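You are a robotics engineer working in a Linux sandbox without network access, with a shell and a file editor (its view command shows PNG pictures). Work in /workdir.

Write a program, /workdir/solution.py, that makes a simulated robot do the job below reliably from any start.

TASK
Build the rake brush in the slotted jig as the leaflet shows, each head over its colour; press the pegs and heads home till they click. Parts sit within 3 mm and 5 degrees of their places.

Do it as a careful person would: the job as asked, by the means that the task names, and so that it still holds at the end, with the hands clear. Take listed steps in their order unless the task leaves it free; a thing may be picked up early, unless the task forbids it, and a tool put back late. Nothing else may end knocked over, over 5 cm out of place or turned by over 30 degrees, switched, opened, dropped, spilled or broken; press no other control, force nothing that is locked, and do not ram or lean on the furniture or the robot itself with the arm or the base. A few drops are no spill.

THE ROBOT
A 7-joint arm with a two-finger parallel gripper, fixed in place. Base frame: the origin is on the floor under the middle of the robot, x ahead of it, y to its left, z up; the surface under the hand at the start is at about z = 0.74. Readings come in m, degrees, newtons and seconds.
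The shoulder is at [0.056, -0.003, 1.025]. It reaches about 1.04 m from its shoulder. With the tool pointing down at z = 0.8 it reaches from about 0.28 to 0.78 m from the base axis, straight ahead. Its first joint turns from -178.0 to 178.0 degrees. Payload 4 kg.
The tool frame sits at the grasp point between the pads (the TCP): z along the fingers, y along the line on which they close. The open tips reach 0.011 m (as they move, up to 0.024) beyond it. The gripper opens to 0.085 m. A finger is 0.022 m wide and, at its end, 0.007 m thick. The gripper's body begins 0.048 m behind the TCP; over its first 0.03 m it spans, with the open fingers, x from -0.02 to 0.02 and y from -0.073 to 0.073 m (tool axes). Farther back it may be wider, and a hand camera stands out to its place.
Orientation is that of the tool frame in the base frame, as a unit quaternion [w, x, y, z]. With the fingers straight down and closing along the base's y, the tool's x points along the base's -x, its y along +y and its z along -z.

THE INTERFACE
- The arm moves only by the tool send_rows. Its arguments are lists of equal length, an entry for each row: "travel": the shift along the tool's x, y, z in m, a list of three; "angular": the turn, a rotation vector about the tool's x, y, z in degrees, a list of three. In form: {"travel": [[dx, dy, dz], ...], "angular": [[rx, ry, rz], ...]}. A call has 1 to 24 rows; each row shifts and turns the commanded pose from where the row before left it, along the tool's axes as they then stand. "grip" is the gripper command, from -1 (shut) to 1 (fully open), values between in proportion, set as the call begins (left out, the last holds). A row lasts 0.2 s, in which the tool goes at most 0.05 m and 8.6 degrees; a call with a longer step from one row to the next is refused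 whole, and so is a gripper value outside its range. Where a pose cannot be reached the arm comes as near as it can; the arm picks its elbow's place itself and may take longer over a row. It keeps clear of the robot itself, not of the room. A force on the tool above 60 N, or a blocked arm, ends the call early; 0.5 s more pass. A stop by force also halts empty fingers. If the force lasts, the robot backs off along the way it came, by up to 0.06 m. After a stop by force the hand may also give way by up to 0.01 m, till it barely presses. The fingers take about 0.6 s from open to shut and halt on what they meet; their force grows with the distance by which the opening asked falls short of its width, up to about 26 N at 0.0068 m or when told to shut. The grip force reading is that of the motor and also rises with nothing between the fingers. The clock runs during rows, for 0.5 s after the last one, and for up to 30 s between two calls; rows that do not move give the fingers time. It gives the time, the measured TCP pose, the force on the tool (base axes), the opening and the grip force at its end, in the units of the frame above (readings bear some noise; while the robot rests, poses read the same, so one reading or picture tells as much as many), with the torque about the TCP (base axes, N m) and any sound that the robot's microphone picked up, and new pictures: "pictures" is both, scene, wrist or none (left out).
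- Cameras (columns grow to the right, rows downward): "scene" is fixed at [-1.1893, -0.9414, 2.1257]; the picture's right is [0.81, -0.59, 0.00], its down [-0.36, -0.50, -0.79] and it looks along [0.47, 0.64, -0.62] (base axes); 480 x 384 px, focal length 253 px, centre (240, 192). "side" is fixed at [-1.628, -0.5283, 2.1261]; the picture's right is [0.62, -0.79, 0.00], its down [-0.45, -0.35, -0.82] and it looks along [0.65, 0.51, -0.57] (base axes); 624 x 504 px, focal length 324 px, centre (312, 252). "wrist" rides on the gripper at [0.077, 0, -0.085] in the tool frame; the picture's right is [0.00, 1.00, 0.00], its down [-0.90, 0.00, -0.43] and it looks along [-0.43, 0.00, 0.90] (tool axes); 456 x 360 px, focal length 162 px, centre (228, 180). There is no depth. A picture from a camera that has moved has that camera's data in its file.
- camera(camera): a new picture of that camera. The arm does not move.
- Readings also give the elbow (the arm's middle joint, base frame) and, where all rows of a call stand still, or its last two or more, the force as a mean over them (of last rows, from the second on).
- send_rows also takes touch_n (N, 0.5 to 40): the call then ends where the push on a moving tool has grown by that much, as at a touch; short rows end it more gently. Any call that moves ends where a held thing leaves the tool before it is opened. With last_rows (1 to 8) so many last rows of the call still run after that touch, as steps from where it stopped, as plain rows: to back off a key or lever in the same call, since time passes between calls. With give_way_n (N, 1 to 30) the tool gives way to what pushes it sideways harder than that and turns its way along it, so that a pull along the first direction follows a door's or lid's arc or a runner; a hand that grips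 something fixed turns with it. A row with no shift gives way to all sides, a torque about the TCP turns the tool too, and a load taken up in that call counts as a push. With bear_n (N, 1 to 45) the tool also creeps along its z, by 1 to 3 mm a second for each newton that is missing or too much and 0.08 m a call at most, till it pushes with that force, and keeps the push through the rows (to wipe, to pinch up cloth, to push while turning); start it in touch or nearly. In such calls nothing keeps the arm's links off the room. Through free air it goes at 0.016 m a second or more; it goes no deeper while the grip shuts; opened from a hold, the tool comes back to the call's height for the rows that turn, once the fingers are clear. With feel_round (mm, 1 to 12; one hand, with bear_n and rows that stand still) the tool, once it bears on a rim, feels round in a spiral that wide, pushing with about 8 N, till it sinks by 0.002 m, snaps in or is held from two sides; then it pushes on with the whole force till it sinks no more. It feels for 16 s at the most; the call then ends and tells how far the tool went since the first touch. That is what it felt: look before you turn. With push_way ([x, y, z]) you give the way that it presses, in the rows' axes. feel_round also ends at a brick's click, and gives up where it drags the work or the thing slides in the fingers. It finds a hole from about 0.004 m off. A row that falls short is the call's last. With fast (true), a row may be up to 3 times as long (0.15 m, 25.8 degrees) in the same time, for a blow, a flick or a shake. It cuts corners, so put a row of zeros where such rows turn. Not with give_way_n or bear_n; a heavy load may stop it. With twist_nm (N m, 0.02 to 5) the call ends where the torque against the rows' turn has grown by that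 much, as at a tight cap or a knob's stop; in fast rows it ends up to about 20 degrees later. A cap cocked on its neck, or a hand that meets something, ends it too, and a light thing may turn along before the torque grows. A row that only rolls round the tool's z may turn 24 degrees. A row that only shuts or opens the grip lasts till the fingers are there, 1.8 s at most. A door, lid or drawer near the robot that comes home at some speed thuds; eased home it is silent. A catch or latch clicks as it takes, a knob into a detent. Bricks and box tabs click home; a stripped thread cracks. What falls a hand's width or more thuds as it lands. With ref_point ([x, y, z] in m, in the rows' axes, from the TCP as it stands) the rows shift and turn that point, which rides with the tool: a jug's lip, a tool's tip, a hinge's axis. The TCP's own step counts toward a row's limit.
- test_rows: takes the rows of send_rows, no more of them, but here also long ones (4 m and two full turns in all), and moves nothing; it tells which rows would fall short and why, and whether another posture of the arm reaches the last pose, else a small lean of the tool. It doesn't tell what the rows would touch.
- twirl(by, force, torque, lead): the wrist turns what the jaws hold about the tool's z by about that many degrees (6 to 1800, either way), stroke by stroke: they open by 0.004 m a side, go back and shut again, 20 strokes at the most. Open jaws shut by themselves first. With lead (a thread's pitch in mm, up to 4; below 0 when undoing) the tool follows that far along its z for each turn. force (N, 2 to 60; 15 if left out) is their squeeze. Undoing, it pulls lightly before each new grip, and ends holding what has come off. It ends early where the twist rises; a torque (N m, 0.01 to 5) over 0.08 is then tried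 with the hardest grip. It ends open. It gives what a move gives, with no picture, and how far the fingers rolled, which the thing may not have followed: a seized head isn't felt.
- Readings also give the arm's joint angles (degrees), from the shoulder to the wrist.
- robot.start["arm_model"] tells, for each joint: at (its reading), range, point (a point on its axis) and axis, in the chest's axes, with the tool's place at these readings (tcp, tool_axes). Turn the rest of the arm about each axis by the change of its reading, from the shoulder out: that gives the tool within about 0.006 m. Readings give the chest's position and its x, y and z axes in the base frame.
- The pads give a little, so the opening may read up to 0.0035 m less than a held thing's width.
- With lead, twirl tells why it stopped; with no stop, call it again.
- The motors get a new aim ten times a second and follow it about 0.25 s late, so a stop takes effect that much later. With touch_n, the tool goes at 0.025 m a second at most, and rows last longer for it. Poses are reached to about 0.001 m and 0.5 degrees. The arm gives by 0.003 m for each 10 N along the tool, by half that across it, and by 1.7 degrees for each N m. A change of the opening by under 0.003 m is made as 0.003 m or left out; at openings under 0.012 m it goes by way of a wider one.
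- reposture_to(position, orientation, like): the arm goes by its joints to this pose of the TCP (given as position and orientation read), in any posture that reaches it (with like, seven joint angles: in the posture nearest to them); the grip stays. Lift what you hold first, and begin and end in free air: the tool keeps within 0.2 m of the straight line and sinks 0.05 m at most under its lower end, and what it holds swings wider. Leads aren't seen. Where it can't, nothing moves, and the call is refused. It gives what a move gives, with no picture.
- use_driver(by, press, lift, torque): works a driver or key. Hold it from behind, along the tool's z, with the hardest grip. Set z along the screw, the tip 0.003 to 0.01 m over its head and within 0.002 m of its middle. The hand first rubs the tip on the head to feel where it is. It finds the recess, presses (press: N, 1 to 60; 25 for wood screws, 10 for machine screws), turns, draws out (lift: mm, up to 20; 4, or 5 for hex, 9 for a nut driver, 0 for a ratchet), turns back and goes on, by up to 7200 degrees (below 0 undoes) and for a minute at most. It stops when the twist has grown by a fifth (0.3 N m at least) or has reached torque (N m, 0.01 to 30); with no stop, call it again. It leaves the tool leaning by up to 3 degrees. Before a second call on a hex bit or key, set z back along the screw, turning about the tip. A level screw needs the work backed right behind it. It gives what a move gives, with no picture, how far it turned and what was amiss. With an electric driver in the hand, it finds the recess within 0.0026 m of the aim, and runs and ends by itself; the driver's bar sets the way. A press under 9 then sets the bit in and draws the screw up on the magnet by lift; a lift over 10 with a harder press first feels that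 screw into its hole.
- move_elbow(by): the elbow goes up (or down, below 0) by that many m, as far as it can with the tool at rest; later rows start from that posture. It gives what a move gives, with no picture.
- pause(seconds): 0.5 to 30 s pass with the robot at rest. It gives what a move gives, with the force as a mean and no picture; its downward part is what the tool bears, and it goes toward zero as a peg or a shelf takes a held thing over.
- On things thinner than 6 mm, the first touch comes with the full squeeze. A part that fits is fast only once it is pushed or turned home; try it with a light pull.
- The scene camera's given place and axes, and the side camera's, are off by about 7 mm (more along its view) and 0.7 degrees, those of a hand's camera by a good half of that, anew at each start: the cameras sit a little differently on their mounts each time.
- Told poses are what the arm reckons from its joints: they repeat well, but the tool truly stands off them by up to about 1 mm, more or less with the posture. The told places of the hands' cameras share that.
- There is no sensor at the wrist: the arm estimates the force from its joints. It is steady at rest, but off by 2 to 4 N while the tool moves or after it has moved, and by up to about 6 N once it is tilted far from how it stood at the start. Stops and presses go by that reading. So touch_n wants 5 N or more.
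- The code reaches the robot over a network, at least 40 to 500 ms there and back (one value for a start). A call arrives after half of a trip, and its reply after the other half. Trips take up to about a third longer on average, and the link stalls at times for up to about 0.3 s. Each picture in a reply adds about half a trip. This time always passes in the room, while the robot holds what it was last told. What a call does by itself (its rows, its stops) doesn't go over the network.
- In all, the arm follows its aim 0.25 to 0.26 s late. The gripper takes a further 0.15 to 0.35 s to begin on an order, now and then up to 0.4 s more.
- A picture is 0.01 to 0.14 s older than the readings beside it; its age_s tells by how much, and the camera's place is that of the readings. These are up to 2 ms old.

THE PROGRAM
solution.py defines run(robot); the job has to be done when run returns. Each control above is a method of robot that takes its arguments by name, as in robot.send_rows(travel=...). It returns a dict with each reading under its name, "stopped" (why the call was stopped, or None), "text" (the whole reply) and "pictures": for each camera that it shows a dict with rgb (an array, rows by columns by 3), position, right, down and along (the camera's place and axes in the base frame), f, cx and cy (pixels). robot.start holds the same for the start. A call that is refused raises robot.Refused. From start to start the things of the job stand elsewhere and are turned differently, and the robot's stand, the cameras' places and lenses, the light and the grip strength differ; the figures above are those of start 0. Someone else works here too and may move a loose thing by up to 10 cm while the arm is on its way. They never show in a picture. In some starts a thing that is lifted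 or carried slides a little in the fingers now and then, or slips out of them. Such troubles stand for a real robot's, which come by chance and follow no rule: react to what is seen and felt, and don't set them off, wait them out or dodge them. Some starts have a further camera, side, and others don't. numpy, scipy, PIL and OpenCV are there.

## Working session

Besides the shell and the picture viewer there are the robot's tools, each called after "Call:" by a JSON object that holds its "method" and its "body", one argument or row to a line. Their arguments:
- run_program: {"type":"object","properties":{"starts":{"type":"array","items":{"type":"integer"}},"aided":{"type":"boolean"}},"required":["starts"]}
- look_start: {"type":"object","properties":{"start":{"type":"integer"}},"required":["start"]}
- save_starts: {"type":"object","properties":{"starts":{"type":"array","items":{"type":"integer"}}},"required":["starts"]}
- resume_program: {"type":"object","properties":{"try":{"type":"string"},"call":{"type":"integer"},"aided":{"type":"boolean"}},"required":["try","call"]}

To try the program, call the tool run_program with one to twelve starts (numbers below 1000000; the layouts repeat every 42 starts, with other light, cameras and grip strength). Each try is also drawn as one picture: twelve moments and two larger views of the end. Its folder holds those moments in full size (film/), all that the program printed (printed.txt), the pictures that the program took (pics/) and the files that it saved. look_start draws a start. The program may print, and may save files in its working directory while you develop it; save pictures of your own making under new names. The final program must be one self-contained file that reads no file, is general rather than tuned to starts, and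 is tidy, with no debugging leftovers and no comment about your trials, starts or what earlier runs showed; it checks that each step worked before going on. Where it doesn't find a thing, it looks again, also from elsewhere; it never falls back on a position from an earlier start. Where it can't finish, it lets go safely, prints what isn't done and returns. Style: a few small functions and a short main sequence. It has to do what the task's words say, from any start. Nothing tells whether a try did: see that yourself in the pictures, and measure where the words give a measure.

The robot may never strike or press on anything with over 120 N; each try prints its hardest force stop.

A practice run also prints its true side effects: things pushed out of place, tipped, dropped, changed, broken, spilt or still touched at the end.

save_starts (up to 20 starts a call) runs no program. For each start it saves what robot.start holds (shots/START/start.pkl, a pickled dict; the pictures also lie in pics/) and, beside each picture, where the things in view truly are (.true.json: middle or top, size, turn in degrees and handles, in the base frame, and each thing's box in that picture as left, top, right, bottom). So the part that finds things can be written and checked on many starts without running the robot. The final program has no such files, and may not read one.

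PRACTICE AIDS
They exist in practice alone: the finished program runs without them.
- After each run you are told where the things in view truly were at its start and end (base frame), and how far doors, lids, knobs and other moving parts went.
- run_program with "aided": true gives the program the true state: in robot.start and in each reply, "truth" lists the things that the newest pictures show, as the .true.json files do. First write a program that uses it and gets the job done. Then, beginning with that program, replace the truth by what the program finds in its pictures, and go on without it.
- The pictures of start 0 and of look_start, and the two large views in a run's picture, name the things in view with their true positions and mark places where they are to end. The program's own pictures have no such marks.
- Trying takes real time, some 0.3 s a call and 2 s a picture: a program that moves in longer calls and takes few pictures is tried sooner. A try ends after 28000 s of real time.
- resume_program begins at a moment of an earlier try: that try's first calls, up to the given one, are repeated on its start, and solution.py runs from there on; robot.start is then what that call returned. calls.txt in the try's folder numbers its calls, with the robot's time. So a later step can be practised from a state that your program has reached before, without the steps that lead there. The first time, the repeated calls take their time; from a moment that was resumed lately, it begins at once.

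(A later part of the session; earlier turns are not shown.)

Call:
{"method": "run_program", "body": {
  "starts": [43,45,46,50,54,55,89,90],
  "aided": true
}}

```text
start 43: the program ran to its end; ended at 1065 s after 701 calls; force stops 0; side effects: none; picture: runs/036_start43/film.png
truly, at the start (base frame, m): brush stock middle [0.534, 0.065, 0.751], turned -92.0 degrees; brush yoke middle [0.534, -0.351, 0.745], turned 161.0 degrees; short cane middle [0.737, 0.172, 0.778], turned -90.0 degrees; short cane middle [0.737, 0.131, 0.778], turned -90.0 degrees; short cane middle [0.737, 0.09, 0.778], turned -90.0 degrees; short cane middle [0.737, 0.049, 0.778], turned -90.0 degrees; flax brush head middle [0.515, -0.112, 0.749], turned -143.0 degrees; pine brush head middle [0.559, -0.265, 0.749], turned 1.0 degrees; rush brush head middle [0.757, -0.335, 0.749], turned 129.0 degrees; heather brush head middle [0.565, -0.082, 0.749], turned 147.0 degrees; hemp brush head middle [0.652, -0.323, 0.749], turned -81.0 degrees; locking peg middle [0.653, 0.074, 0.746], turned 23.0 degrees; twine bridle middle [0.56, 0.285, 0.749], turned -90.0 degrees; brass collar middle [0.56, 0.36, 0.751], turned -90.0 degrees; new tuft middle [0.66, 0.33, 0.777], turned -90.0 degrees; clamp ring middle [0.56, 0.44, 0.744], turned -90.0 degrees
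truly, at the end (base frame, m): brush stock middle [0.67, -0.1, 0.802], turned -90.0 degrees; brush yoke middle [0.67, -0.101, 0.868], turned -90.0 degrees; short cane middle [0.67, -0.056, 0.875], turned -176.0 degrees; short cane middle [0.67, -0.078, 0.875], turned -180.0 degrees; short cane middle [0.67, -0.101, 0.875], turned -87.0 degrees; short cane middle [0.671, -0.122, 0.875], turned -89.0 degrees; short cane middle [0.67, -0.144, 0.875], turned -89.0 degrees; flax brush head middle [0.67, -0.056, 0.928], turned 91.0 degrees; pine brush head middle [0.67, -0.078, 0.928], turned 91.0 degrees; rush brush head middle [0.67, -0.101, 0.928], turned 6.0 degrees; heather brush head middle [0.67, -0.122, 0.928], turned 103.0 degrees; hemp brush head middle [0.67, -0.144, 0.928], turned 92.0 degrees; locking peg middle [0.67, -0.166, 0.866], turned -117.0 degrees; locking peg middle [0.67, -0.034, 0.865], turned 88.0 degrees; rake brush leaflet middle [0.889, -0.175, 0.873], turned -87.0 degrees
The brush is built.
calls 701 t 1065 mounted 14 clicks 7 parked peg heat [heat 14 [1.0, -1.0]] rush cpu 95

start 45: the program ran to its end; ended at 1147 s after 691 calls; force stops 0; side effects: none; picture: runs/036_start45/film.png
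truly, at the start (base frame, m): brush stock middle [0.511, 0.07, 0.751], turned -90.0 degrees; brush yoke middle [0.462, -0.328, 0.745], turned -54.0 degrees; short cane middle [0.687, 0.172, 0.778], turned -90.0 degrees; short cane middle [0.687, 0.131, 0.778], turned -90.0 degrees; short cane middle [0.687, 0.09, 0.778], turned -90.0 degrees; short cane middle [0.687, 0.049, 0.778], turned -90.0 degrees; short cane middle [0.687, 0.008, 0.778], turned -90.0 degrees; flax brush head middle [0.457, -0.267, 0.755], turned -36.0 degrees; pine brush head middle [0.566, -0.301, 0.749], turned 159.0 degrees; rush brush head middle [0.505, -0.087, 0.749], turned -141.0 degrees; heather brush head middle [0.521, -0.178, 0.749], turned 7.0 degrees; hemp brush head middle [0.596, -0.022, 0.749], turned -103.0 degrees; locking peg middle [0.716, -0.242, 0.746], turned -137.0 degrees; locking peg middle [0.573, -0.245, 0.746], turned 169.0 degrees; madder ink bottle middle [0.51, -0.49, 0.775], turned -95.0 degrees; rake brush leaflet middle [0.844, -0.1, 0.873], turned -90.0 degrees
truly, at the end (base frame, m): brush stock middle [0.62, -0.1, 0.802], turned -90.0 degrees; brush yoke middle [0.62, -0.1, 0.868], turned -90.0 degrees; short cane middle [0.621, -0.056, 0.875], turned -90.0 degrees; short cane middle [0.62, -0.078, 0.875], turned -88.0 degrees; short cane middle [0.62, -0.1, 0.875], turned -90.0 degrees; short cane middle [0.621, -0.122, 0.875], turned -91.0 degrees; short cane middle [0.621, -0.144, 0.875], turned -88.0 degrees; flax brush head middle [0.62, -0.056, 0.928], turned 83.0 degrees; pine brush head middle [0.62, -0.078, 0.928], turned 90.0 degrees; rush brush head middle [0.62, -0.1, 0.928], turned 91.0 degrees; heather brush head middle [0.62,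 -0.122, 0.928], turned 88.0 degrees; hemp brush head middle [0.621, -0.144, 0.928], turned 140.0 degrees; locking peg middle [0.62, -0.166, 0.867], turned -84.0 degrees; locking peg middle [0.62, -0.034, 0.866], turned 91.0 degrees; rake brush leaflet middle [0.844, -0.1, 0.873], turned -90.0 degrees
The brush is built.
calls 691 t 1147 mounted 14 clicks 7 parked peg hemp flax cpu 101

start 46: the program ran to its end; ended at 1274 s after 719 calls; force stops 0; side effects: none; picture: runs/036_start46/film.png
truly, at the start (base frame, m): brush stock middle [0.56, 0.153, 0.751], turned -71.0 degrees; brush yoke middle [0.529, -0.308, 0.745], turned -133.0 degrees; short cane middle [0.737, 0.222, 0.778], turned -90.0 degrees; short cane middle [0.737, 0.181, 0.778], turned -90.0 degrees; short cane middle [0.737, 0.14, 0.778], turned -90.0 degrees; flax brush head middle [0.531, -0.011, 0.749], turned -117.0 degrees; pine brush head middle [0.761, -0.37, 0.749], turned 102.0 degrees; rush brush head middle [0.618, -0.282, 0.749], turned 69.0 degrees; heather brush head middle [0.57, 0.004, 0.749], turned 46.0 degrees; hemp brush head middle [0.692, -0.395, 0.749], turned -90.0 degrees; locking peg middle [0.511, -0.134, 0.746], turned 134.0 degrees; twine bridle middle [0.56, 0.335, 0.749], turned -90.0 degrees; brass collar middle [0.56, 0.41, 0.751], turned -90.0 degrees; clamp ring middle [0.56, 0.49, 0.744], turned -90.0 degrees; new tuft middle [0.66, 0.38, 0.777], turned -90.0 degrees
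truly, at the end (base frame, m): brush stock middle [0.67, -0.05, 0.802], turned -90.0 degrees; brush yoke middle [0.67, -0.05, 0.868], turned -90.0 degrees; short cane middle [0.67, -0.006, 0.875], turned -179.0 degrees; short cane middle [0.671, -0.028, 0.875], turned 170.0 degrees; short cane middle [0.67, -0.05, 0.875], turned 179.0 degrees; short cane middle [0.671, -0.072, 0.875], turned -91.0 degrees; short cane middle [0.671, -0.094, 0.875], turned -85.0 degrees; flax brush head middle [0.671, -0.006, 0.928], turned 166.0 degrees; pine brush head middle [0.671, -0.028, 0.928], turned 75.0 degrees; rush brush head middle [0.67, -0.05, 0.928], turned 89.0 degrees; heather brush head middle [0.67, -0.072, 0.928], turned 83.0 degrees; hemp brush head middle [0.67, -0.094, 0.928], turned 92.0 degrees; locking peg middle [0.67, 0.016, 0.866], turned 132.0 degrees; locking peg middle [0.67, -0.116, 0.866], turned -118.0 degrees; rake brush leaflet middle [0.871, -0.066, 0.873], turned -93.0 degrees
Trying again: a part slipped out of the fingers.
The brush is built.
calls 719 t 1274 mounted 14 clicks 7 parked peg [hemp 11 [1.0, -1.0]] pine cpu 122

start 50: the program ran to its end; ended at 1112 s after 714 calls; force stops 0; side effects: none; picture: runs/036_start50/film.png
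truly, at the start (base frame, m): brush stock middle [0.483, -0.039, 0.751], turned -92.0 degrees; brush yoke middle [0.422, -0.306, 0.745], turned 92.0 degrees; short cane middle [0.687, 0.122, 0.778], turned -90.0 degrees; short cane middle [0.687, 0.081, 0.778], turned -90.0 degrees; flax brush head middle [0.505, -0.38, 0.749], turned -13.0 degrees; pine brush head middle [0.571, -0.249, 0.749], turned 109.0 degrees; rush brush head middle [0.521, -0.247, 0.749], turned -52.0 degrees; heather brush head middle [0.587, -0.421, 0.749], turned 64.0 degrees; hemp brush head middle [0.457, -0.352, 0.755], turned 60.0 degrees; locking peg middle [0.479, -0.16, 0.746], turned 69.0 degrees; madder ink bottle middle [0.51, -0.54, 0.775], turned -95.0 degrees; woad ink bottle middle [0.51, -0.615, 0.775], turned -84.0 degrees; walnut ink bottle middle [0.61, -0.555, 0.775], turned -86.0 degrees
truly, at the end (base frame, m): brush stock middle [0.62, -0.15, 0.802], turned -90.0 degrees; brush yoke middle [0.62, -0.15, 0.868], turned 90.0 degrees; short cane middle [0.62, -0.128, 0.875], turned -90.0 degrees; short cane middle [0.62, -0.15, 0.875], turned -91.0 degrees; short cane middle [0.62, -0.173, 0.875], turned -90.0 degrees; short cane middle [0.62, -0.194, 0.875], turned -94.0 degrees; flax brush head middle [0.62, -0.106, 0.928], turned 34.0 degrees; pine brush head middle [0.62, -0.128, 0.928], turned 90.0 degrees; rush brush head middle [0.62, -0.151, 0.928], turned 89.0 degrees; heather brush head middle [0.62, -0.173, 0.928], turned 91.0 degrees; hemp brush head middle [0.62, -0.195, 0.928], turned 89.0 degrees; locking peg middle [0.62, -0.216, 0.866], turned -122.0 degrees; locking peg middle [0.62, -0.084, 0.865], turned 119.0 degrees; rake brush leaflet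 middle [0.82, -0.148, 0.873], turned -90.0 degrees
Trying again: the fingers missed the stock.
The brush is built.
calls 714 t 1112 mounted 14 clicks 7 parked hemp [peg 11 [-1.0, 1.0]] [hemp 13 [1.0, -3.0]] [heat 11 [-0.0, -2.0]] [rush 11 [-0.0, -1.0]] [pine 15 [1.0, -2.0]] cpu 116

start 54: the program ran to its end; ended at 1226 s after 793 calls; force stops 0; side effects: none; picture: runs/036_start54/film.png
truly, at the start (base frame, m): brush stock middle [0.563, 0.074, 0.751], turned -66.0 degrees; brush yoke middle [0.638, -0.288, 0.745], turned -84.0 degrees; short cane middle [0.737, 0.172, 0.778], turned -90.0 degrees; short cane middle [0.737, 0.131, 0.778], turned -90.0 degrees; short cane middle [0.737, 0.09, 0.778], turned -90.0 degrees; short cane middle [0.737, 0.049, 0.778], turned -90.0 degrees; short cane middle [0.737, 0.008, 0.778], turned -90.0 degrees; flax brush head middle [0.743, -0.151, 0.749], turned -151.0 degrees; pine brush head middle [0.575, -0.305, 0.749], turned 49.0 degrees; rush brush head middle [0.522, -0.296, 0.749], turned 31.0 degrees; heather brush head middle [0.592, -0.095, 0.749], turned 160.0 degrees; hemp brush head middle [0.748, -0.365, 0.749], turned -108.0 degrees; locking peg middle [0.561, -0.199, 0.746], turned -57.0 degrees; locking peg middle [0.485, -0.14, 0.746], turned -100.0 degrees; twine bridle middle [0.56, 0.285, 0.749], turned -90.0 degrees
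truly, at the end (base frame, m): brush stock middle [0.67, -0.1, 0.802], turned -90.0 degrees; brush yoke middle [0.67, -0.1, 0.868], turned -90.0 degrees; short cane middle [0.67, -0.056, 0.875], turned 179.0 degrees; short cane middle [0.67, -0.078, 0.875], turned -180.0 degrees; short cane middle [0.67, -0.1, 0.875], turned 180.0 degrees; short cane middle [0.671, -0.122, 0.875], turned -176.0 degrees; short cane middle [0.67, -0.144, 0.875], turned -90.0 degrees; flax brush head middle [0.67, -0.055, 0.928], turned 101.0 degrees; pine brush head middle [0.67, -0.078, 0.928], turned 89.0 degrees; rush brush head middle [0.669, -0.1, 0.928], turned 88.0 degrees; heather brush head middle [0.67, -0.122, 0.928], turned 104.0 degrees; hemp brush head middle [0.67, -0.144, 0.928], turned 138.0 degrees; locking peg middle [0.67, -0.034, 0.866], turned 121.0 degrees; locking peg middle [0.67, -0.166, 0.866], turned -124.0 degrees; rake brush leaflet middle [0.892, -0.069, 0.873], turned -90.0 degrees
The brush is built.
calls 793 t 1226 mounted 14 clicks 7 parked heat flax hemp [heat 98 [-0.0, -2.0]] [rush 14 [3.0, -0.0]] cpu 95

start 55: the program ran to its end; ended at 1270 s after 761 calls; force stops 0; side effects: none; picture: runs/036_start55/film.png
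truly, at the start (base frame, m): brush stock middle [0.557, 0.04, 0.751], turned -73.0 degrees; brush yoke middle [0.733, -0.1, 0.745], turned 96.0 degrees; short cane middle [0.737, 0.172, 0.778], turned -90.0 degrees; short cane middle [0.737, 0.131, 0.778], turned -90.0 degrees; short cane middle [0.737, 0.09, 0.778], turned -90.0 degrees; short cane middle [0.737, 0.049, 0.778], turned -90.0 degrees; short cane middle [0.737, 0.008, 0.778], turned -90.0 degrees; flax brush head middle [0.742, -0.448, 0.749], turned 73.0 degrees; pine brush head middle [0.552, -0.276, 0.749], turned 4.0 degrees; rush brush head middle [0.529, -0.118, 0.749], turned 45.0 degrees; heather brush head middle [0.753, -0.193, 0.755], turned -7.0 degrees; hemp brush head middle [0.578, -0.124, 0.749], turned -171.0 degrees; locking peg middle [0.658, 0.012, 0.746], turned -101.0 degrees; locking peg middle [0.553, -0.227, 0.746], turned 3.0 degrees; madder ink bottle middle [0.56, -0.49, 0.775], turned -95.0 degrees; woad ink bottle middle [0.56, -0.565, 0.775], turned -84.0 degrees
truly, at the end (base frame, m): brush stock middle [0.67, -0.1, 0.802], turned -90.0 degrees; brush yoke middle [0.67, -0.1, 0.868], turned 90.0 degrees; short cane middle [0.671, -0.056, 0.875], turned -179.0 degrees; short cane middle [0.671, -0.078, 0.875], turned -179.0 degrees; short cane middle [0.67, -0.1, 0.875], turned -177.0 degrees; short cane middle [0.671, -0.122, 0.875], turned -178.0 degrees; short cane middle [0.671, -0.144, 0.875], turned -87.0 degrees; flax brush head middle [0.67, -0.056, 0.928], turned 48.0 degrees; pine brush head middle [0.67, -0.078, 0.928], turned 90.0 degrees; rush brush head middle [0.671, -0.1, 0.928], turned 89.0 degrees; heather brush head middle [0.671, -0.122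, 0.928], turned 65.0 degrees; hemp brush head middle [0.67, -0.144, 0.928], turned 104.0 degrees; locking peg middle [0.67, -0.034, 0.866], turned 129.0 degrees; locking peg middle [0.67, -0.166, 0.866], turned -122.0 degrees; rake brush leaflet middle [0.894, -0.1, 0.873], turned -90.0 degrees
Trying again: something is in the way at the yoke.
The brush is built.
calls 759 t 1270 mounted 14 clicks 7 parked heat peg hemp flax cpu 140

start 89: the program ran to its end; ended at 1603 s after 879 calls; force stops 0; side effects: none; picture: runs/036_start89/film.png
truly, at the start (base frame, m): brush stock middle [0.533, 0.059, 0.751], turned -73.0 degrees; brush yoke middle [0.506, -0.195, 0.745], turned -55.0 degrees; short cane middle [0.687, 0.09, 0.778], turned -90.0 degrees; short cane middle [0.687, 0.049, 0.778], turned -90.0 degrees; short cane middle [0.687, 0.008, 0.778], turned -90.0 degrees; flax brush head middle [0.468, -0.142, 0.759], turned 116.0 degrees; pine brush head middle [0.682, -0.171, 0.749], turned 17.0 degrees; rush brush head middle [0.507, -0.143, 0.755], turned 81.0 degrees; heather brush head middle [0.465, -0.204, 0.749], turned 111.0 degrees; hemp brush head middle [0.454, -0.241, 0.749], turned 116.0 degrees; locking peg middle [0.43, 0.058, 0.746], turned -117.0 degrees; locking peg middle [0.522, -0.077, 0.746], turned 162.0 degrees; rake brush leaflet middle [0.825, -0.017, 0.873], turned -94.0 degrees; twine bridle middle [0.51, 0.285, 0.749], turned -90.0 degrees
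truly, at the end (base frame, m): brush stock middle [0.62, -0.1, 0.802], turned -90.0 degrees; brush yoke middle [0.62, -0.101, 0.868], turned -90.0 degrees; short cane middle [0.621, -0.056, 0.875], turned -88.0 degrees; short cane middle [0.621, -0.078, 0.875], turned -95.0 degrees; short cane middle [0.62, -0.1, 0.875], turned -85.0 degrees; short cane middle [0.62, -0.122, 0.875], turned -89.0 degrees; short cane middle [0.621, -0.144, 0.875], turned -93.0 degrees; flax brush head middle [0.62, -0.057, 0.928], turned 79.0 degrees; pine brush head middle [0.62, -0.078, 0.928], turned 171.0 degrees; rush brush head middle [0.621, -0.1, 0.928], turned 121.0 degrees; heather brush head middle [0.62, -0.122, 0.928], turned 91.0 degrees; hemp brush head middle [0.62, -0.144, 0.928], turned 91.0 degrees; locking peg middle [0.62, -0.166, 0.866], turned -112.0 degrees; locking peg middle [0.62, -0.034, 0.866], turned -94.0 degrees; rake brush leaflet middle [0.825, -0.017, 0.873], turned -94.0 degrees
Trying again: a part slipped out of the fingers.
Trying again: the arm was stopped: the held thing left the tool; the commanded pose is now the measured one.
Trying again: the arm was stopped: the held thing left the tool; the commanded pose is now the measured one.
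Trying again: the arm was stopped: the held thing left the tool; the commanded pose is now the measured one.
The brush is built.
calls 879 t 1603 mounted 14 clicks 7 parked peg pine flax rush [peg 19 [3.0, 0.0]] [hemp 11 [-0.0, -1.0]] cpu 206

start 90: the program ran to its end; ended at 1508 s after 777 calls; force stops 0; side effects: none; picture: runs/036_start90/film.png
truly, at the start (base frame, m): brush stock middle [0.461, 0.12, 0.751], turned -90.0 degrees; brush yoke middle [0.494, -0.059, 0.745], turned 84.0 degrees; short cane middle [0.637, 0.222, 0.778], turned -90.0 degrees; short cane middle [0.637, 0.181, 0.778], turned -90.0 degrees; short cane middle [0.637, 0.14, 0.778], turned -90.0 degrees; short cane middle [0.637, 0.099, 0.778], turned -90.0 degrees; flax brush head middle [0.509, -0.332, 0.749], turned 43.0 degrees; pine brush head middle [0.526, -0.383, 0.749], turned 123.0 degrees; rush brush head middle [0.505, -0.221, 0.749], turned -105.0 degrees; heather brush head middle [0.548, 0.05, 0.749], turned 103.0 degrees; hemp brush head middle [0.406, -0.204, 0.749], turned 99.0 degrees; locking peg middle [0.391, 0.012, 0.746], turned -48.0 degrees; locking peg middle [0.406, -0.1, 0.746], turned -64.0 degrees; twine bridle middle [0.46, 0.335, 0.749], turned -90.0 degrees; brass collar middle [0.46, 0.41, 0.751], turned -90.0 degrees; new tuft middle [0.56, 0.38, 0.777], turned -90.0 degrees
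truly, at the end (base frame, m): brush stock middle [0.57, -0.05, 0.802], turned -90.0 degrees; brush yoke middle [0.57, -0.05, 0.868], turned 90.0 degrees; short cane middle [0.571, -0.006, 0.875], turned -90.0 degrees; short cane middle [0.571, -0.028, 0.875], turned -89.0 degrees; short cane middle [0.571, -0.05, 0.875], turned -88.0 degrees; short cane middle [0.57, -0.072, 0.875], turned -92.0 degrees; short cane middle [0.571, -0.095, 0.875], turned -84.0 degrees; flax brush head middle [0.57, -0.007, 0.928], turned 89.0 degrees; pine brush head middle [0.57, -0.028, 0.928], turned 87.0 degrees; rush brush head middle [0.57, -0.05, 0.928], turned -45.0 degrees; heather brush head middle [0.57, -0.072, 0.928], turned 24.0 degrees; hemp brush head middle [0.57, -0.095, 0.928], turned 91.0 degrees; locking peg middle [0.57, -0.116, 0.865], turned -84.0 degrees; locking peg middle [0.57, 0.016, 0.866], turned 172.0 degrees; rake brush leaflet middle [0.778, 0.031, 0.873], turned -86.0 degrees
Trying again: the arm was stopped: the held thing left the tool; the commanded pose is now the measured one.
Trying again: a part slipped out of the fingers.
Trying again: the arm was stopped: the held thing left the tool; the commanded pose is now the measured one.
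The brush is built.
calls 777 t 1508 mounted 14 clicks 7 parked heat peg cpu 156
```

```bash
cd /workdir/runs; awk '/== mount heather/{f=1} /== mount rush/{f=0} f' 036_start54/log.txt | cut -c1-150 | head -150
```

```text
== mount heather head
   #534 t878 repo  [-106.5, -66.3, 93.0] w85.3 [0.4, 0.6, -2.1]  
   #535 t879 send  [-106.3, -66.6, 93.4] w85.3 [0.4, 0.5, -2.1]  
   #536 t883 repo  [-133.5, -52.5, 98.3] w85.3 [1.6, -0.7, -1.7]  
   #537 t886 repo  [-160.4, -38.4, 102.5] w85.3 [2.4, -0.3, -1.7]  
   #538 t887 send  [-160.3, -38.5, 102.4] w85.3 [2.3, -0.4, -1.8]  
    fit heather head 0.69 [-122.0, -0.0, 9.0]
  located heather head [-122.0, -0.0, 9.0] true-est [-1.5, -0.2, -0.3] tilt 90/90 2.7s
  pick cost 1.9 w18/35 [-122.0, -7.0, 24.0] z [-0.    0.87 -0.5 ] goal [0.0, -22.0, 153.0] put z [-0.   -0.5  -0.87]
   #539 t889 send {'grip': -0.18} [-160.3, -38.4, 102.4] w35.3 [2.4, -0.4, -1.7]  
   #540 t892 repo  [-141.6, -22.2, 80.1] w35.3 [2.8, 0.9, -2.4]  
   #541 t895 repo  [-121.7, -6.9, 58.4] w35.3 [1.8, 2.2, -3.1]  
   #542 t897 send {'touch_n': 7} [-121.6, -6.4, 23.2] w35.3 [2.7, 2.5, -2.6]  
   #543 t899 send {'grip': -1.0} [-121.7, -6.4, 23.5] w17.6 [2.8, 2.6, -2.3]  
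   #544 t900 send  [-122.1, -6.9, 58.6] w17.6 [2.7, 1.9, -2.5]  
   #545 t901 send  [-122.0, -7.0, 58.5] w17.6 [2.6, 1.6, -3.0]  
   held heather head true-est [-0.1, 0.3, -0.4] tilt 90/90
   #546 t904 repo  [-121.7, -6.9, 328.4] w17.6 [0.9, 2.9, -3.6]  
   #547 t906 repo  [-59.2, -34.7, 220.5] w17.6 [1.2, 0.8, -3.0]  
   #548 t908 repo  [-0.0, -7.9, 328.1] w17.6 [1.5, -2.4, -2.8]  
   #549 t910 repo  [0.4, -7.3, 227.6] w17.6 [2.0, -1.8, -0.5]  
   #550 t911 send  [0.4, -7.5, 228.1] w17.6 [2.1, -1.9, -0.5]  
   hover heather head true-est [0.3, -0.1, -0.4] tilt 1/0
   #551 t912 send {'touch_n': 7} [-0.1, -7.6, 213.8] w17.6 [2.4, -1.9, -1.0]  
   #552 t913 send  [-0.3, -7.8, 211.1] w17.6 [1.8, -1.8, -1.3]  
   #553 t914 send  [0.0, -8.0, 208.4] w17.6 [1.9, -2.1, -1.1]  
   #554 t915 send  [0.4, -7.6, 206.0] w17.6 [1.6, -2.6, -0.2]  
   #555 t916 send  [0.3, -7.8, 204.9] w17.6 [1.7, -3.0, 1.7]  
   #556 t916 send  [-0.8, -8.0, 204.3] w17.6 [1.7, -2.9, 2.4]  
   #557 t917 send  [-0.9, -7.9, 206.1] w17.6 [1.4, -2.4, -0.8]  
   #558 t918 send  [-1.1, -8.6, 203.5] w17.6 [1.8, -2.6, 3.5]  
   #559 t919 send  [-0.8, -8.8, 203.5] w17.6 [1.6, -2.4, 3.6]  
   #560 t920 send  [-1.7, -9.3, 203.6] w17.6 [1.6, -2.4, 3.9]  
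   #561 t921 send  [-2.7, -9.3, 205.8] w17.6 [1.5, -1.7, -0.6]  
   #562 t922 send  [-1.7, -9.3, 204.1] w17.6 [1.4, -2.0, 3.1]  
   #563 t922 send  [0.0, -10.1, 203.7] w17.6 [1.0, -1.9, 3.1]  
   #564 t923 send  [-0.9, -10.2, 205.8] w17.6 [0.8, -1.7, -1.1]  
   #565 t924 send  [-0.1, -10.0, 203.7] w17.6 [0.9, -1.7, 2.7]  
   #566 t925 send  [1.0, -9.3, 203.8] w17.6 [0.6, -1.5, 2.7]  
   #567 t926 send  [0.7, -9.2, 205.6] w17.6 [0.4, -1.7, -1.3]  
   #568 t927 send  [1.3, -9.2, 203.8] w17.6 [0.3, -1.2, 2.7]  
   #569 t928 send  [0.6, -7.3, 203.7] w17.6 [0.5, -1.4, 2.5]  
   #570 t929 send  [0.4, -7.2, 205.5] w17.6 [0.9, -1.4, -2.2]  
   #571 t930 send  [0.5, -7.2, 203.7] w17.6 [1.0, -1.7, 2.6]  
   #572 t931 send  [-1.3, -6.8, 203.7] w17.6 [1.3, -2.0, 2.4]  
   #573 t932 send  [-1.5, -5.8, 205.5] w17.6 [1.0, -2.2, -1.8]  
   #574 t932 send  [-0.7, -6.1, 204.1] w17.6 [1.1, -2.1, 2.6]  
   #575 t933 send  [-2.4, -6.5, 203.6] w17.6 [1.0, -1.9, 1.7]  
   #576 t934 send  [-3.0, -7.1, 206.3] w17.6 [0.7, -1.9, -2.0]  
   #577 t935 send  [-2.8, -7.3, 204.2] w17.6 [1.3, -2.2, 1.7]  
   #578 t936 send  [-3.3, -8.1, 204.0] w17.6 [1.3, -1.9, 1.7]  
   #579 t937 send  [-3.7, -8.6, 206.0] w17.6 [0.9, -2.5, -2.0]  
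   #580 t938 send  [-3.7, -8.6, 203.8] w17.6 [1.3, -2.5, 1.8]  
   #581 t938 send  [-3.7, -10.5, 203.7] w17.6 [1.1, -2.2, 1.7]  
   #582 t939 send  [-3.7, -10.5, 205.6] w17.6 [1.6, -2.4, -2.5]  
   #583 t940 send  [-3.1, -10.6, 204.0] w17.6 [1.4, -2.9, 1.6]  
   #584 t941 send  [-2.6, -11.6, 203.9] w17.6 [1.4, -2.3, 1.2]  
   #585 t942 send  [-2.2, -11.4, 205.8] w17.6 [0.9, -2.2, -2.6]  
   #586 t943 send  [-1.4, -11.7, 204.0] w17.6 [0.9, -2.1, 2.2]  
   #587 t944 send  [-0.7, -11.7, 203.6] w17.6 [0.4, -1.9, 2.0]  
   #588 t945 send  [-0.5, -11.7, 205.7] w17.6 [0.5, -1.6, -2.1]  
   #589 t946 send  [0.1, -11.7, 203.7] w17.6 [0.7, -1.7, 2.4]  
   #590 t946 send  [1.5, -11.7, 203.9] w17.6 [0.7, -1.9, 2.3]  
   #591 t947 send  [1.1, -11.3, 205.7] w17.6 [1.2, -1.4, -2.3]  
   #592 t948 send  [2.1, -11.5, 203.8] w17.6 [0.7, -1.7, 2.4]  
   #593 t949 send  [2.2, -9.8, 203.5] w17.6 [0.9, -2.1, 1.9]  
   #594 t950 send  [2.1, -9.4, 205.8] w17.6 [1.4, -1.5, -2.4]  
   #595 t951 send  [2.7, -9.7, 203.8] w17.6 [1.6, -1.6, 1.4]  
   #596 t952 send  [2.3, -6.5, 203.8] w17.6 [1.7, -1.7, 0.9]  
   #597 t953 send  [1.8, -6.3, 205.9] w17.6 [1.5, -1.7, -3.0]  
   #598 t954 send  [2.4, -6.3, 203.8] w17.6 [0.8, -1.9, 1.2]  
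   #599 t954 send  [0.9, -5.1, 203.8] w17.6 [1.4, -2.3, 0.9]  
   #600 t955 send  [0.6, -4.9, 206.2] w17.6 [1.4, -1.1, -2.8]  
   #601 t956 send  [0.7, -5.1, 204.2] w17.6 [1.9, -1.3, 1.4]  
   #602 t957 send  [-0.9, -4.8, 203.9] w17.6 [2.0, -1.3, 1.5]  
   #603 t958 send  [-1.8, -4.3, 206.0] w17.6 [2.1, -1.3, -2.5]  
   #604 t959 send  [-0.9, -4.6, 203.9] w17.6 [1.8, -1.0, 1.8]  
   #605 t960 send  [-2.2, -5.0, 203.6] w17.6 [2.4, -1.0, 1.3]  
   #606 t960 send  [-3.3, -4.3, 205.6] w17.6 [2.2, -1.1, -2.7]  
   #607 t961 send  [-2.1, -4.7, 203.9] w17.6 [1.5, -1.0, 1.7]  
   #608 t962 send  [-4.2, -6.1, 203.8] w17.6 [1.9, -1.0, 1.7]  
   #609 t963 send  [-5.3, -6.3, 205.9] w17.6 [0.7, -1.2, -2.8]  
   #610 t964 send  [-4.1, -6.2, 204.1] w17.6 [0.5, -1.5, 1.1]  
   #611 t965 send  [-4.1, -12.1, 203.6] w17.6 [0.7, -0.7, 1.0]  
   #612 t966 send  [-4.4, -12.5, 205.5] w17.6 [0.9, -0.8, -2.3]  
   #613 t967 send  [-3.9, -12.7, 203.9] w17.6 [0.7, -1.1, 1.7]  
   #614 t968 send  [-2.4, -13.4, 204.0] w17.6 [0.5, -0.3, 1.1]  
   #615 t968 send  [-2.7, -13.3, 205.5] w17.6 [0.5, -0.8, -2.6]  
   #616 t969 send  [-2.3, -13.4, 203.7] w17.6 [0.9, -1.4, 2.2]  
   #617 t970 send  [-1.1, -13.5, 203.7] w17.6 [0.3, -1.1, 1.9]  
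   #618 t971 send  [-0.9, -14.2, 206.0] w17.6 [0.5, -1.2, -1.5]  
   #619 t972 send  [-0.3, -14.0, 204.1] w17.6 [0.6, -1.0, 3.0]  
   #620 t973 send  [1.2, -13.8, 203.9] w17.6 [0.3, -0.8, 2.7]  
   #621 t974 send  [1.0, -14.0, 206.2] w17.6 [0.8, -1.1, -0.1]  
   #622 t975 send  [1.5, -13.6, 204.1] w17.6 [0.7, -1.7, 3.3]  
   #623 t976 send  [1.5, -4.4, 203.8] w17.6 [1.5, -2.3, 5.5]  
   #624 t976 send  [1.1, -3.5, 205.7] w17.6 [1.5, -1.9, 0.5]  
   #625 t977 send  [1.6, -3.6, 203.7] w17.6 [1.8, -2.1, 4.7]  
   #626 t978 send  [-0.0, -3.3, 203.6] w17.6 [2.4, -2.2, 4.4]  
   #627 t979 send  [-0.6, -2.7, 206.0] w17.6 [2.0, -1.9, 1.1]  
   #628 t980 send  [-0.2, -3.3, 203.8] w17.6 [1.5, -2.7, 4.3]  
   #629 t981 send  [-1.9, -3.1, 203.7] w17.6 [2.5, -3.1, 3.8]  
   #630 t982 send  [-3.0, -3.1, 205.4] w17.6 [2.1, -2.3, 0.1]  
   #631 t983 send  [-2.2, -3.3, 204.0] w17.6 [2.9, -2.7, 4.4]  
   #632 t984 send  [-3.3, -3.8, 204.0] w17.6 [3.2, -2.5, 3.6]  
   #633 t984 send  [-4.5, -4.0, 205.8] w17.6 [3.2, -2.6, -0.3]  
   #634 t985 send  [-4.1, -3.5, 204.2] w17.6 [3.0, -2.9, 4.4]  
   #635 t986 send  [-3.5, -13.9, 203.4] w17.6 [2.4, -1.6, 2.6]  
   #636 t987 send  [-3.2, -14.8, 204.9] w17.6 [2.4, -0.8, -0.9]  
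   #637 t988 send  [-2.9, -15.2, 203.4] w17.6 [2.3, -0.7, 3.5]  
   #638 t989 send  [-1.6, -15.9, 203.5] w17.6 [1.8, -0.4, 2.7]  
   #639 t990 send  [-1.9, -15.6, 205.6] w17.6 [2.2, -1.1, -0.9]  
   #640 t990 send  [-1.0, -15.5, 204.0] w17.6 [2.6, -1.2, 3.1]  
   #641 t991 send  [0.3, -15.4, 203.8] w17.6 [2.3, -0.8, 2.9]  
   #642 t992 send  [0.6, -15.6, 205.3] w17.6 [2.3, -0.7, -0.6]  
   #643 t993 send  [0.5, -15.6, 203.7] w17.6 [2.9, -0.6, 3.8]  
   #644 t994 send  [2.3, -15.6, 203.4] w17.6 [1.1, -0.8, 3.3]  
   #645 t995 send  [2.4, -15.2, 204.6] w17.6 [1.6, -1.1, -0.7]  
   #646 t996 send  [2.3, -15.1, 203.1] w17.6 [2.2, -0.9, 4.3]  
   #647 t997 send {'touch_n': 7} [-0.4, -9.7, 198.9] w17.6 [1.5, -2.4, 7.5]  
  enter True calls 98 off [-0.4, -1.9, 5.7]
   #648 t998 send  [-0.5, -9.8, 198.5] w17.6 [1.5, -2.1, 9.2]  
   #649 t999 send  [-0.1, -10.2, 198.1] w17.6 [1.2, -2.4, 11.8]  
   #650 t1000 send  [0.4, -10.3, 197.6] w17.6 [1.0, -2.2, 13.4]  
   #651 t1002 send  [-0.1, -9.9, 193.6] w17.6 [1.6, -1.7, 11.2]  {'heard': 'snap'}
   #652 t1002 send  [-0.1, -9.9, 193.6] w17.6 [1.5, -1.9, 11.2]  
   before release heather head true-est [-0.2, -0.4, -0.6] tilt 1/1
   #653 t1003 send  [-0.1, -10.6, 193.8] w17.6 [1.6, -1.1, 2.2]  
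   #654 t1005 send {'grip': -0.37} [0.0, -10.7, 192.8] w26.3 [1.9, -1.8, -0.6]  
   #655 t1006 send  [0.1, 10.4, 227.9] w26.6 [1.7, -1.4, -0.8]  
   #656 t1007 send  [-0.7, 10.4, 267.5] w26.6 [1.2, -1.9, -1.9]  
   #657 t1008 send  [-0.3, 9.5, 296.8] w26.6 [1.5, -1.5, -0.8]  
   #658 t1010 send {'grip': 1.0} [-0.5, 9.6, 296.9] w85.3 [1.3, -1.3, -0.6]  
   #659 t1014 repo  [-32.7, -98.6, 277.8] w85.3 [-0.9, -0.3, -0.8]  
   #660 t1015 send  [-32.5, -98.6, 277.9] w85.3 [-0.9, -0.4, -0.8]  
   #661 t1016 send  [-32.5, -98.6, 277.8] w85.3 [-1.1, -0.4, -1.0]  
   mounted heather head true-est [-0.3, -0.6, 1.0] tilt 1/0
   #662 t1017 send  [-32.6, -98.4, 308.1] w85.3 [-0.9, 0.1, -0.8]  
   #663 t1018 send {'grip': 1.0} [-32.5, -98.5, 307.6] w85.3 [-0.9, -0.1, -0.7]  
```

```bash
cd /workdir/dev; cat t46.py; timeout 200 python t46.py head 036 | cut -c1-260
```

```text
import re,glob,sys
out=[]
for f in sorted(glob.glob('/workdir/runs/0[23]*_start*/log.txt')):
    if f.split('/')[3][:3]<sys.argv[2]: continue
    L=open(f).read().split('\n')
    for i,l in enumerate(L):
        m=re.match(r'  enter (\w+) calls (\d+) off (.*)',l)
        if not m: continue
        h=next((x for x in L[i::-1] if 'hover' in x),''); pk=next((x for x in L[i::-1] if 'pick cost' in x),'')
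        if sys.argv[1] not in h: continue
        off=eval(m[3]); z0=float(re.search(r'\[\S+, \S+, (\S+)\] w',L[i-1])[1]); prof=[]
        for x in L[i+1:i+25]:
            q=re.search(r'\[\S+, \S+, (\S+)\] w\S+ \[\S+, \S+, (\S+)\]',x)
            if not q: break
            prof.append((float(q[1])-z0+off[2],float(q[2]),'snap' in x))
        rel=next((x for x in L[i:i+40] if 'before release' in x),'')
        print(f.split('/')[3][4:].replace('start',''),h.split()[1][:4],re.sub(r'.*true-est ','',h).replace(' ',''),'z',re.search(r'put z \[(.*)\]',pk)[1].split()[2],m[1][0],m[2],'%.1f'%off[2],'|', 'max %.0fN'%max([p[1] for p in prof] or [0]),'snap@%.1f'%prof[-1][0] if prof and prof[-1][2] else 'end@%.1f'%prof[-1][0] if prof else '',rel.split('tilt')[-1].split('/')[0])
43 hemp [0.2,0.2,0.2]tilt1/0 z -0.38 T 8 4.9 | max 11N end@-1.0  1
43 heat [0.0,-0.6,0.2]tilt1/0 z -0.87 T 14 6.1 | max 10N end@0.5  1
43 rush [0.2,1.3,1.2]tilt1/0 z -0.38 T 8 4.8 | max 10N end@-0.7  0
43 pine [-0.3,0.3,0.9]tilt0/0 z -0.71 T 8 5.4 | max 10N end@-0.1  0
43 flax [-0.0,0.5,-0.2]tilt1/0 z -0.38 T 7 4.9 | max 10N end@-1.3  2
45 hemp [0.2,0.4,0.1]tilt1/0 z -0.71 T 7 4.6 | max 14N end@-1.4  1
45 heat [-0.1,1.1,-0.1]tilt1/0 z -0.61 T 8 5.1 | max 14N end@-0.5  1
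45 rush [-0.1,1.0,0.4]tilt0/0 z -0.38 T 8 5.3 | max 14N end@-0.2  0
45 pine [-0.3,0.6,-0.1]tilt1/0 z -0.38 T 8 5.1 | max 13N end@0.0  1
45 flax [0.2,0.6,0.5]tilt0/0 z -0.38 T 8 4.6 | max 15N end@-0.7  1
46 hemp [-0.1,1.1,-0.4]tilt1/0 z -0.61 T 11 5.9 | max 15N end@-0.2  2
46 heat [-0.3,-0.0,0.6]tilt1/0 z -0.38 T 8 5.4 | max 17N end@-0.0  1
46 rush [0.4,0.4,0.1]tilt1/0 z -0.38 T 8 5.6 | max 15N end@0.2  1
46 pine [-0.5,-0.1,-0.5]tilt0/0 z -0.38 T 8 5.3 | max 16N end@0.1  0
46 flax [0.4,-0.7,0.7]tilt0/0 z -0.71 T 8 4.6 | max 15N end@-1.5  1
50 hemp [0.2,2.5,-0.4]tilt2/0 z -0.38 T 13 4.6 | max 9N end@-0.8  0
50 heat [0.1,1.3,-0.3]tilt1/0 z -0.38 T 11 5.9 | max 10N end@0.1  1
50 rush [-0.2,-0.7,0.2]tilt6/0 z -0.61 T 11 7.1 | max 12N end@0.4  4
50 pine [0.3,0.7,1.5]tilt3/0 z -0.38 T 15 4.5 | max 11N end@-0.8  3
50 flax [0.3,-0.3,0.8]tilt1/0 z -0.38 T 8 4.6 | max 10N end@-1.4  1
54 hemp [-0.3,0.4,-0.5]tilt0/0 z -0.38 T 10 5.2 | max 12N end@-1.3  1
54 heat [0.3,-0.1,-0.4]tilt1/0 z -0.87 T 98 5.7 | max 13N end@0.4  1
54 rush [0.2,-0.1,-0.0]tilt1/0 z -0.87 T 14 6.4 | max 10N end@0.7  1
54 pine [-0.2,0.5,0.8]tilt1/0 z -0.71 T 7 5.0 | max 12N end@-1.1  1
54 flax [0.2,0.3,-0.2]tilt0/0 z -0.38 T 8 5.0 | max 13N end@-0.8  1
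55 hemp [0.2,-0.6,0.3]tilt1/0 z -0.38 T 7 4.9 | max 13N end@-1.1  1
55 heat [-0.3,0.3,0.7]tilt0/0 z -0.38 T 8 5.4 | max 13N end@-0.1  1
55 rush [0.2,0.6,0.0]tilt1/0 z -0.38 T 8 5.6 | max 13N end@0.0  0
55 pine [-0.1,0.0,-0.1]tilt1/0 z -0.79 T 10 5.7 | max 14N end@-0.2  1
55 flax [-0.0,1.0,-0.2]tilt0/0 z -0.38 T 8 4.9 | max 15N end@-0.8  1
89 hemp [-0.1,0.2,0.0]tilt1/0 z -0.38 T 11 5.3 | max 9N end@-0.7  1
89 heat [0.3,0.2,1.0]tilt0/0 z -0.38 T 8 4.8 | max 10N end@-1.0  1
89 rush [0.2,1.0,0.9]tilt1/0 z -0.38 T 8 4.5 | max 9N end@-0.8  1
89 pine [-0.4,1.0,0.3]tilt1/0 z -0.38 T 8 5.2 | max 7N end@-0.2  1
89 flax [0.5,0.3,-0.4]tilt1/0 z -0.71 T 7 4.6 | max 10N end@-1.3  2
90 hemp [-0.4,0.3,-0.0]tilt1/0 z -0.71 T 8 4.4 | max 13N end@-1.5  1
90 heat [-0.4,-0.4,0.0]tilt1/0 z -0.38 T 8 4.4 | max 12N end@-1.3  1
90 rush [0.1,-0.0,1.3]tilt0/0 z -0.87 T 8 5.2 | max 12N end@-0.5  0
90 pine [-0.3,0.9,2.6]tilt1/0 z -0.38 T 7 4.0 | max 14N end@-1.5  1
90 flax [-0.2,0.3,0.7]tilt1/0 z -0.38 T 8 4.3 | max 12N end@-1.4  2
```

```bash
cd /workdir/runs; for a in "43 heather" "54 rush" "50 rush" "50 pine" "46 hemp"; do set -- $a; echo "== $a"; awk "/hover $2/{f=1} /before release $2/{f=0} f" 036_start$1/log.txt | cut -c1-110 | sed 's/send  //; s/ w1[0-9.]* / /' ; done
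```

```text
== 43 heather
   hover heather head true-est [-0.4, -1.0, 0.5] tilt 90/90
   #89 t191 send {'touch_n': 7} [-149.9, 261.7, 26.8] [-0.9, 0.0, 1.3]  
   #90 t191 [-150.0, 261.7, 26.9] [-0.9, 0.0, 1.3]  
   hover heather head true-est [0.0, -0.6, 0.2] tilt 1/0
   #522 t796 send {'touch_n': 7} [-0.3, -8.1, 214.7] [1.4, 1.2, -2.1]  
   #523 t797 [-0.1, -8.1, 211.8] [1.1, 1.8, -1.9]  
   #524 t798 [-0.0, -7.9, 208.4] [0.8, 1.2, -1.6]  
   #525 t799 [0.1, -8.0, 205.9] [0.4, 1.3, -0.3]  
   #526 t799 [-0.0, -8.2, 204.4] [0.5, 1.3, 1.8]  
   #527 t800 [0.3, -8.6, 204.1] [0.3, 1.5, 2.7]  
   #528 t801 [-0.6, -9.0, 203.5] [1.4, 1.5, 2.4]  
   #529 t802 [-0.9, -8.2, 205.1] [1.2, 1.6, -2.7]  
   #530 t802 [-0.6, -9.0, 203.6] [0.6, 1.5, 2.3]  
   #531 t803 [0.6, -9.6, 203.5] [-0.2, 1.7, 1.4]  
   #532 t804 [0.5, -9.5, 205.0] [-0.3, 1.6, -3.0]  
   #533 t805 [0.6, -10.1, 203.3] [-0.5, 1.8, 2.0]  
   #534 t806 send {'touch_n': 7} [0.6, -8.9, 199.4] [0.3, 1.5, 6.0]  
  enter True calls 14 off [0.6, -1.0, 6.1]
   #535 t807 [0.9, -8.6, 198.6] [-0.1, 1.3, 8.5]  
   #536 t808 [1.5, -9.0, 197.9] [-0.3, 1.4, 9.9]  
   #537 t809 [0.6, -8.8, 193.8] [1.2, 1.3, 7.6]  {'heard': 'snap'}
   #538 t810 [0.6, -8.8, 193.8] [1.2, 1.3, 7.5]  
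== 54 rush
   hover rush head true-est [0.2, -0.1, -0.0] tilt 1/0
   #682 t1059 send {'touch_n': 7} [-0.2, 14.8, 214.4] [2.0, -1.2, -1.4]  
   #683 t1060 [-0.3, 14.8, 211.3] [1.9, -1.3, -1.3]  
   #684 t1061 [-0.5, 14.7, 207.8] [1.9, -1.0, -1.2]  
   #685 t1062 [-0.1, 15.1, 205.8] [2.0, -1.5, 0.1]  
   #686 t1062 [0.3, 14.8, 204.8] [1.9, -1.4, 1.3]  
   #687 t1063 [-0.4, 13.8, 204.1] [1.8, -1.2, 2.1]  
   #688 t1064 [-1.5, 14.2, 206.0] [2.1, -1.5, -1.7]  
   #689 t1065 [-0.3, 14.1, 203.9] [2.1, -1.5, 3.0]  
   #690 t1066 [0.6, 13.1, 203.7] [1.9, -1.5, 2.3]  
   #691 t1067 [0.5, 12.9, 205.6] [1.9, -1.2, -2.5]  
   #692 t1068 [0.8, 13.2, 204.0] [2.5, -1.5, 1.9]  
   #693 t1069 [2.0, 14.0, 203.6] [2.1, -1.9, 2.2]  
   #694 t1070 send {'touch_n': 7} [3.0, 14.3, 199.9] [2.0, -1.6, 5.9]  
  enter True calls 14 off [3.0, -0.2, 6.4]
   #695 t1071 [3.2, 13.9, 199.0] [1.5, -1.4, 8.1]  
   #696 t1072 [3.4, 13.9, 198.6] [1.3, -1.4, 9.5]  
   #697 t1073 [3.0, 13.6, 194.2] [1.6, -2.2, 6.8]  {'heard': 'snap'}
   #698 t1074 [3.2, 13.7, 194.2] [1.4, -2.4, 6.4]  
== 50 rush
   hover rush head true-est [-0.2, -0.7, 0.2] tilt 6/0
   #593 t943 send {'touch_n': 7} [0.3, 18.8, 213.4] [0.8, -2.2, -2.5]  
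   #594 t944 [0.3, 18.7, 210.2] [1.9, -1.4, -2.8]  
   #595 t945 [0.3, 18.6, 207.8] [2.0, -1.0, -2.6]  
   #596 t946 [0.2, 18.4, 204.6] [2.2, -0.8, -0.3]  
   #597 t946 [0.5, 18.5, 203.4] [1.7, -1.1, 2.8]  
   #598 t947 [0.2, 19.0, 202.8] [1.3, -1.3, 3.6]  
   #599 t948 [-0.5, 18.3, 202.4] [1.2, -0.5, 3.6]  
   #600 t949 [-0.5, 18.2, 204.1] [1.5, -0.2, -1.0]  
   #601 t950 [-0.6, 18.7, 202.3] [1.2, -0.9, 2.8]  
   #602 t951 send {'touch_n': 7} [-0.3, 18.0, 199.3] [0.2, -1.9, -0.7] stopped in row 3: TOUCH; the comm
  enter True calls 11 off [-0.3, -0.7, 7.1]
   #603 t952 [-0.2, 18.2, 199.1] [-0.1, -1.8, 3.5]  
   #604 t953 [-0.2, 18.4, 199.0] [0.0, -2.2, 4.9]  
   #605 t954 [-0.5, 17.6, 198.3] [0.3, -2.3, 8.1]  
   #606 t955 [0.0, 17.6, 197.8] [-0.1, -2.3, 9.8]  
   #607 t956 [0.7, 17.2, 196.9] [0.3, -2.5, 11.9]  
   #608 t957 [-0.2, 18.0, 192.6] [1.2, -2.2, 7.3]  {'heard': 'snap'}
   #609 t958 [-0.3, 17.9, 192.6] [1.3, -1.9, 7.3]  
== 50 pine
   hover pine head true-est [0.3, 0.7, 1.5] tilt 3/0
   #644 t1022 send {'touch_n': 7} [0.1, 41.0, 212.5] [2.0, -2.0, -1.1]  
   #645 t1023 [0.1, 41.0, 209.5] [2.1, -2.8, -1.5]  
   #646 t1024 [-0.2, 42.0, 207.1] [2.5, -2.8, -0.5]  
   #647 t1025 [-0.4, 41.6, 205.4] [2.6, -3.0, 1.8]  
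   #648 t1025 [-0.2, 41.2, 205.2] [2.5, -3.3, 4.7]  
   #649 t1026 [-0.6, 40.7, 205.1] [2.0, -2.9, 4.9]  
   #650 t1027 [-1.1, 41.3, 206.8] [2.6, -2.8, -1.1]  
   #651 t1028 [-1.0, 40.8, 205.2] [2.2, -2.4, 4.9]  
   #652 t1028 [0.4, 39.9, 205.1] [0.9, -1.5, 2.7]  
   #653 t1029 [0.6, 40.0, 207.0] [1.3, -2.1, -2.0]  
   #654 t1030 [0.9, 39.9, 202.6] [1.0, -1.7, -0.5]  
   #655 t1031 [0.9, 39.8, 201.4] [0.0, -1.2, 1.6]  
   #656 t1032 [1.1, 39.8, 200.9] [0.0, -1.1, 2.5]  
   #657 t1033 send {'touch_n': 7} [1.3, 39.7, 195.7] [1.1, -2.6, 7.1]  
  enter True calls 15 off [1.3, -1.8, 4.5]
   #658 t1034 [1.6, 39.8, 194.9] [0.4, -1.9, 9.0]  
   #659 t1034 [2.0, 39.5, 194.6] [-0.7, -1.0, 10.8]  
   #660 t1036 [1.4, 39.9, 190.4] [1.4, -1.2, 8.0]  {'heard': 'snap'}
   #661 t1036 [1.4, 40.0, 190.4] [1.3, -1.0, 7.7]  
== 46 hemp
   hover hemp head true-est [-0.1, 1.1, -0.4] tilt 1/0
   #494 t884 send {'touch_n': 7} [0.0, -25.1, 213.1] [0.4, 2.3, 2.3]  
   #495 t884 [-0.2, -25.1, 209.7] [0.3, 1.8, 2.4]  
   #496 t886 [0.1, -25.1, 206.9] [0.4, 1.5, 3.2]  
   #497 t886 [0.2, -25.1, 204.7] [0.4, 1.5, 4.6]  
   #498 t887 [0.1, -25.1, 203.6] [0.3, 1.5, 5.7]  
   #499 t888 [0.6, -25.1, 203.1] [0.3, 1.3, 6.7]  
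   #500 t889 [-1.1, -25.8, 202.3] [0.8, 1.2, 6.2]  
   #501 t890 [-1.2, -25.8, 204.2] [0.4, 1.2, 1.0]  
   #502 t891 [-0.4, -26.6, 202.3] [-0.2, 1.1, 6.4]  
   #503 t892 send {'touch_n': 7} [0.7, -26.1, 198.3] [-0.7, 1.3, 9.9]  
  enter True calls 11 off [0.7, -0.7, 5.9]
   #504 t894 [0.6, -26.2, 197.6] [-0.9, 1.6, 11.3]  
   #505 t895 [0.4, -26.1, 196.8] [-0.5, 1.3, 13.8]  
   #506 t896 [0.5, -26.5, 196.3] [-0.7, 1.6, 15.3]  
   #507 t897 [0.7, -26.5, 192.2] [0.4, 2.7, 13.6]  {'heard': 'snap'}
   #508 t898 [0.7, -26.6, 192.2] [0.3, 2.6, 13.4]  
```

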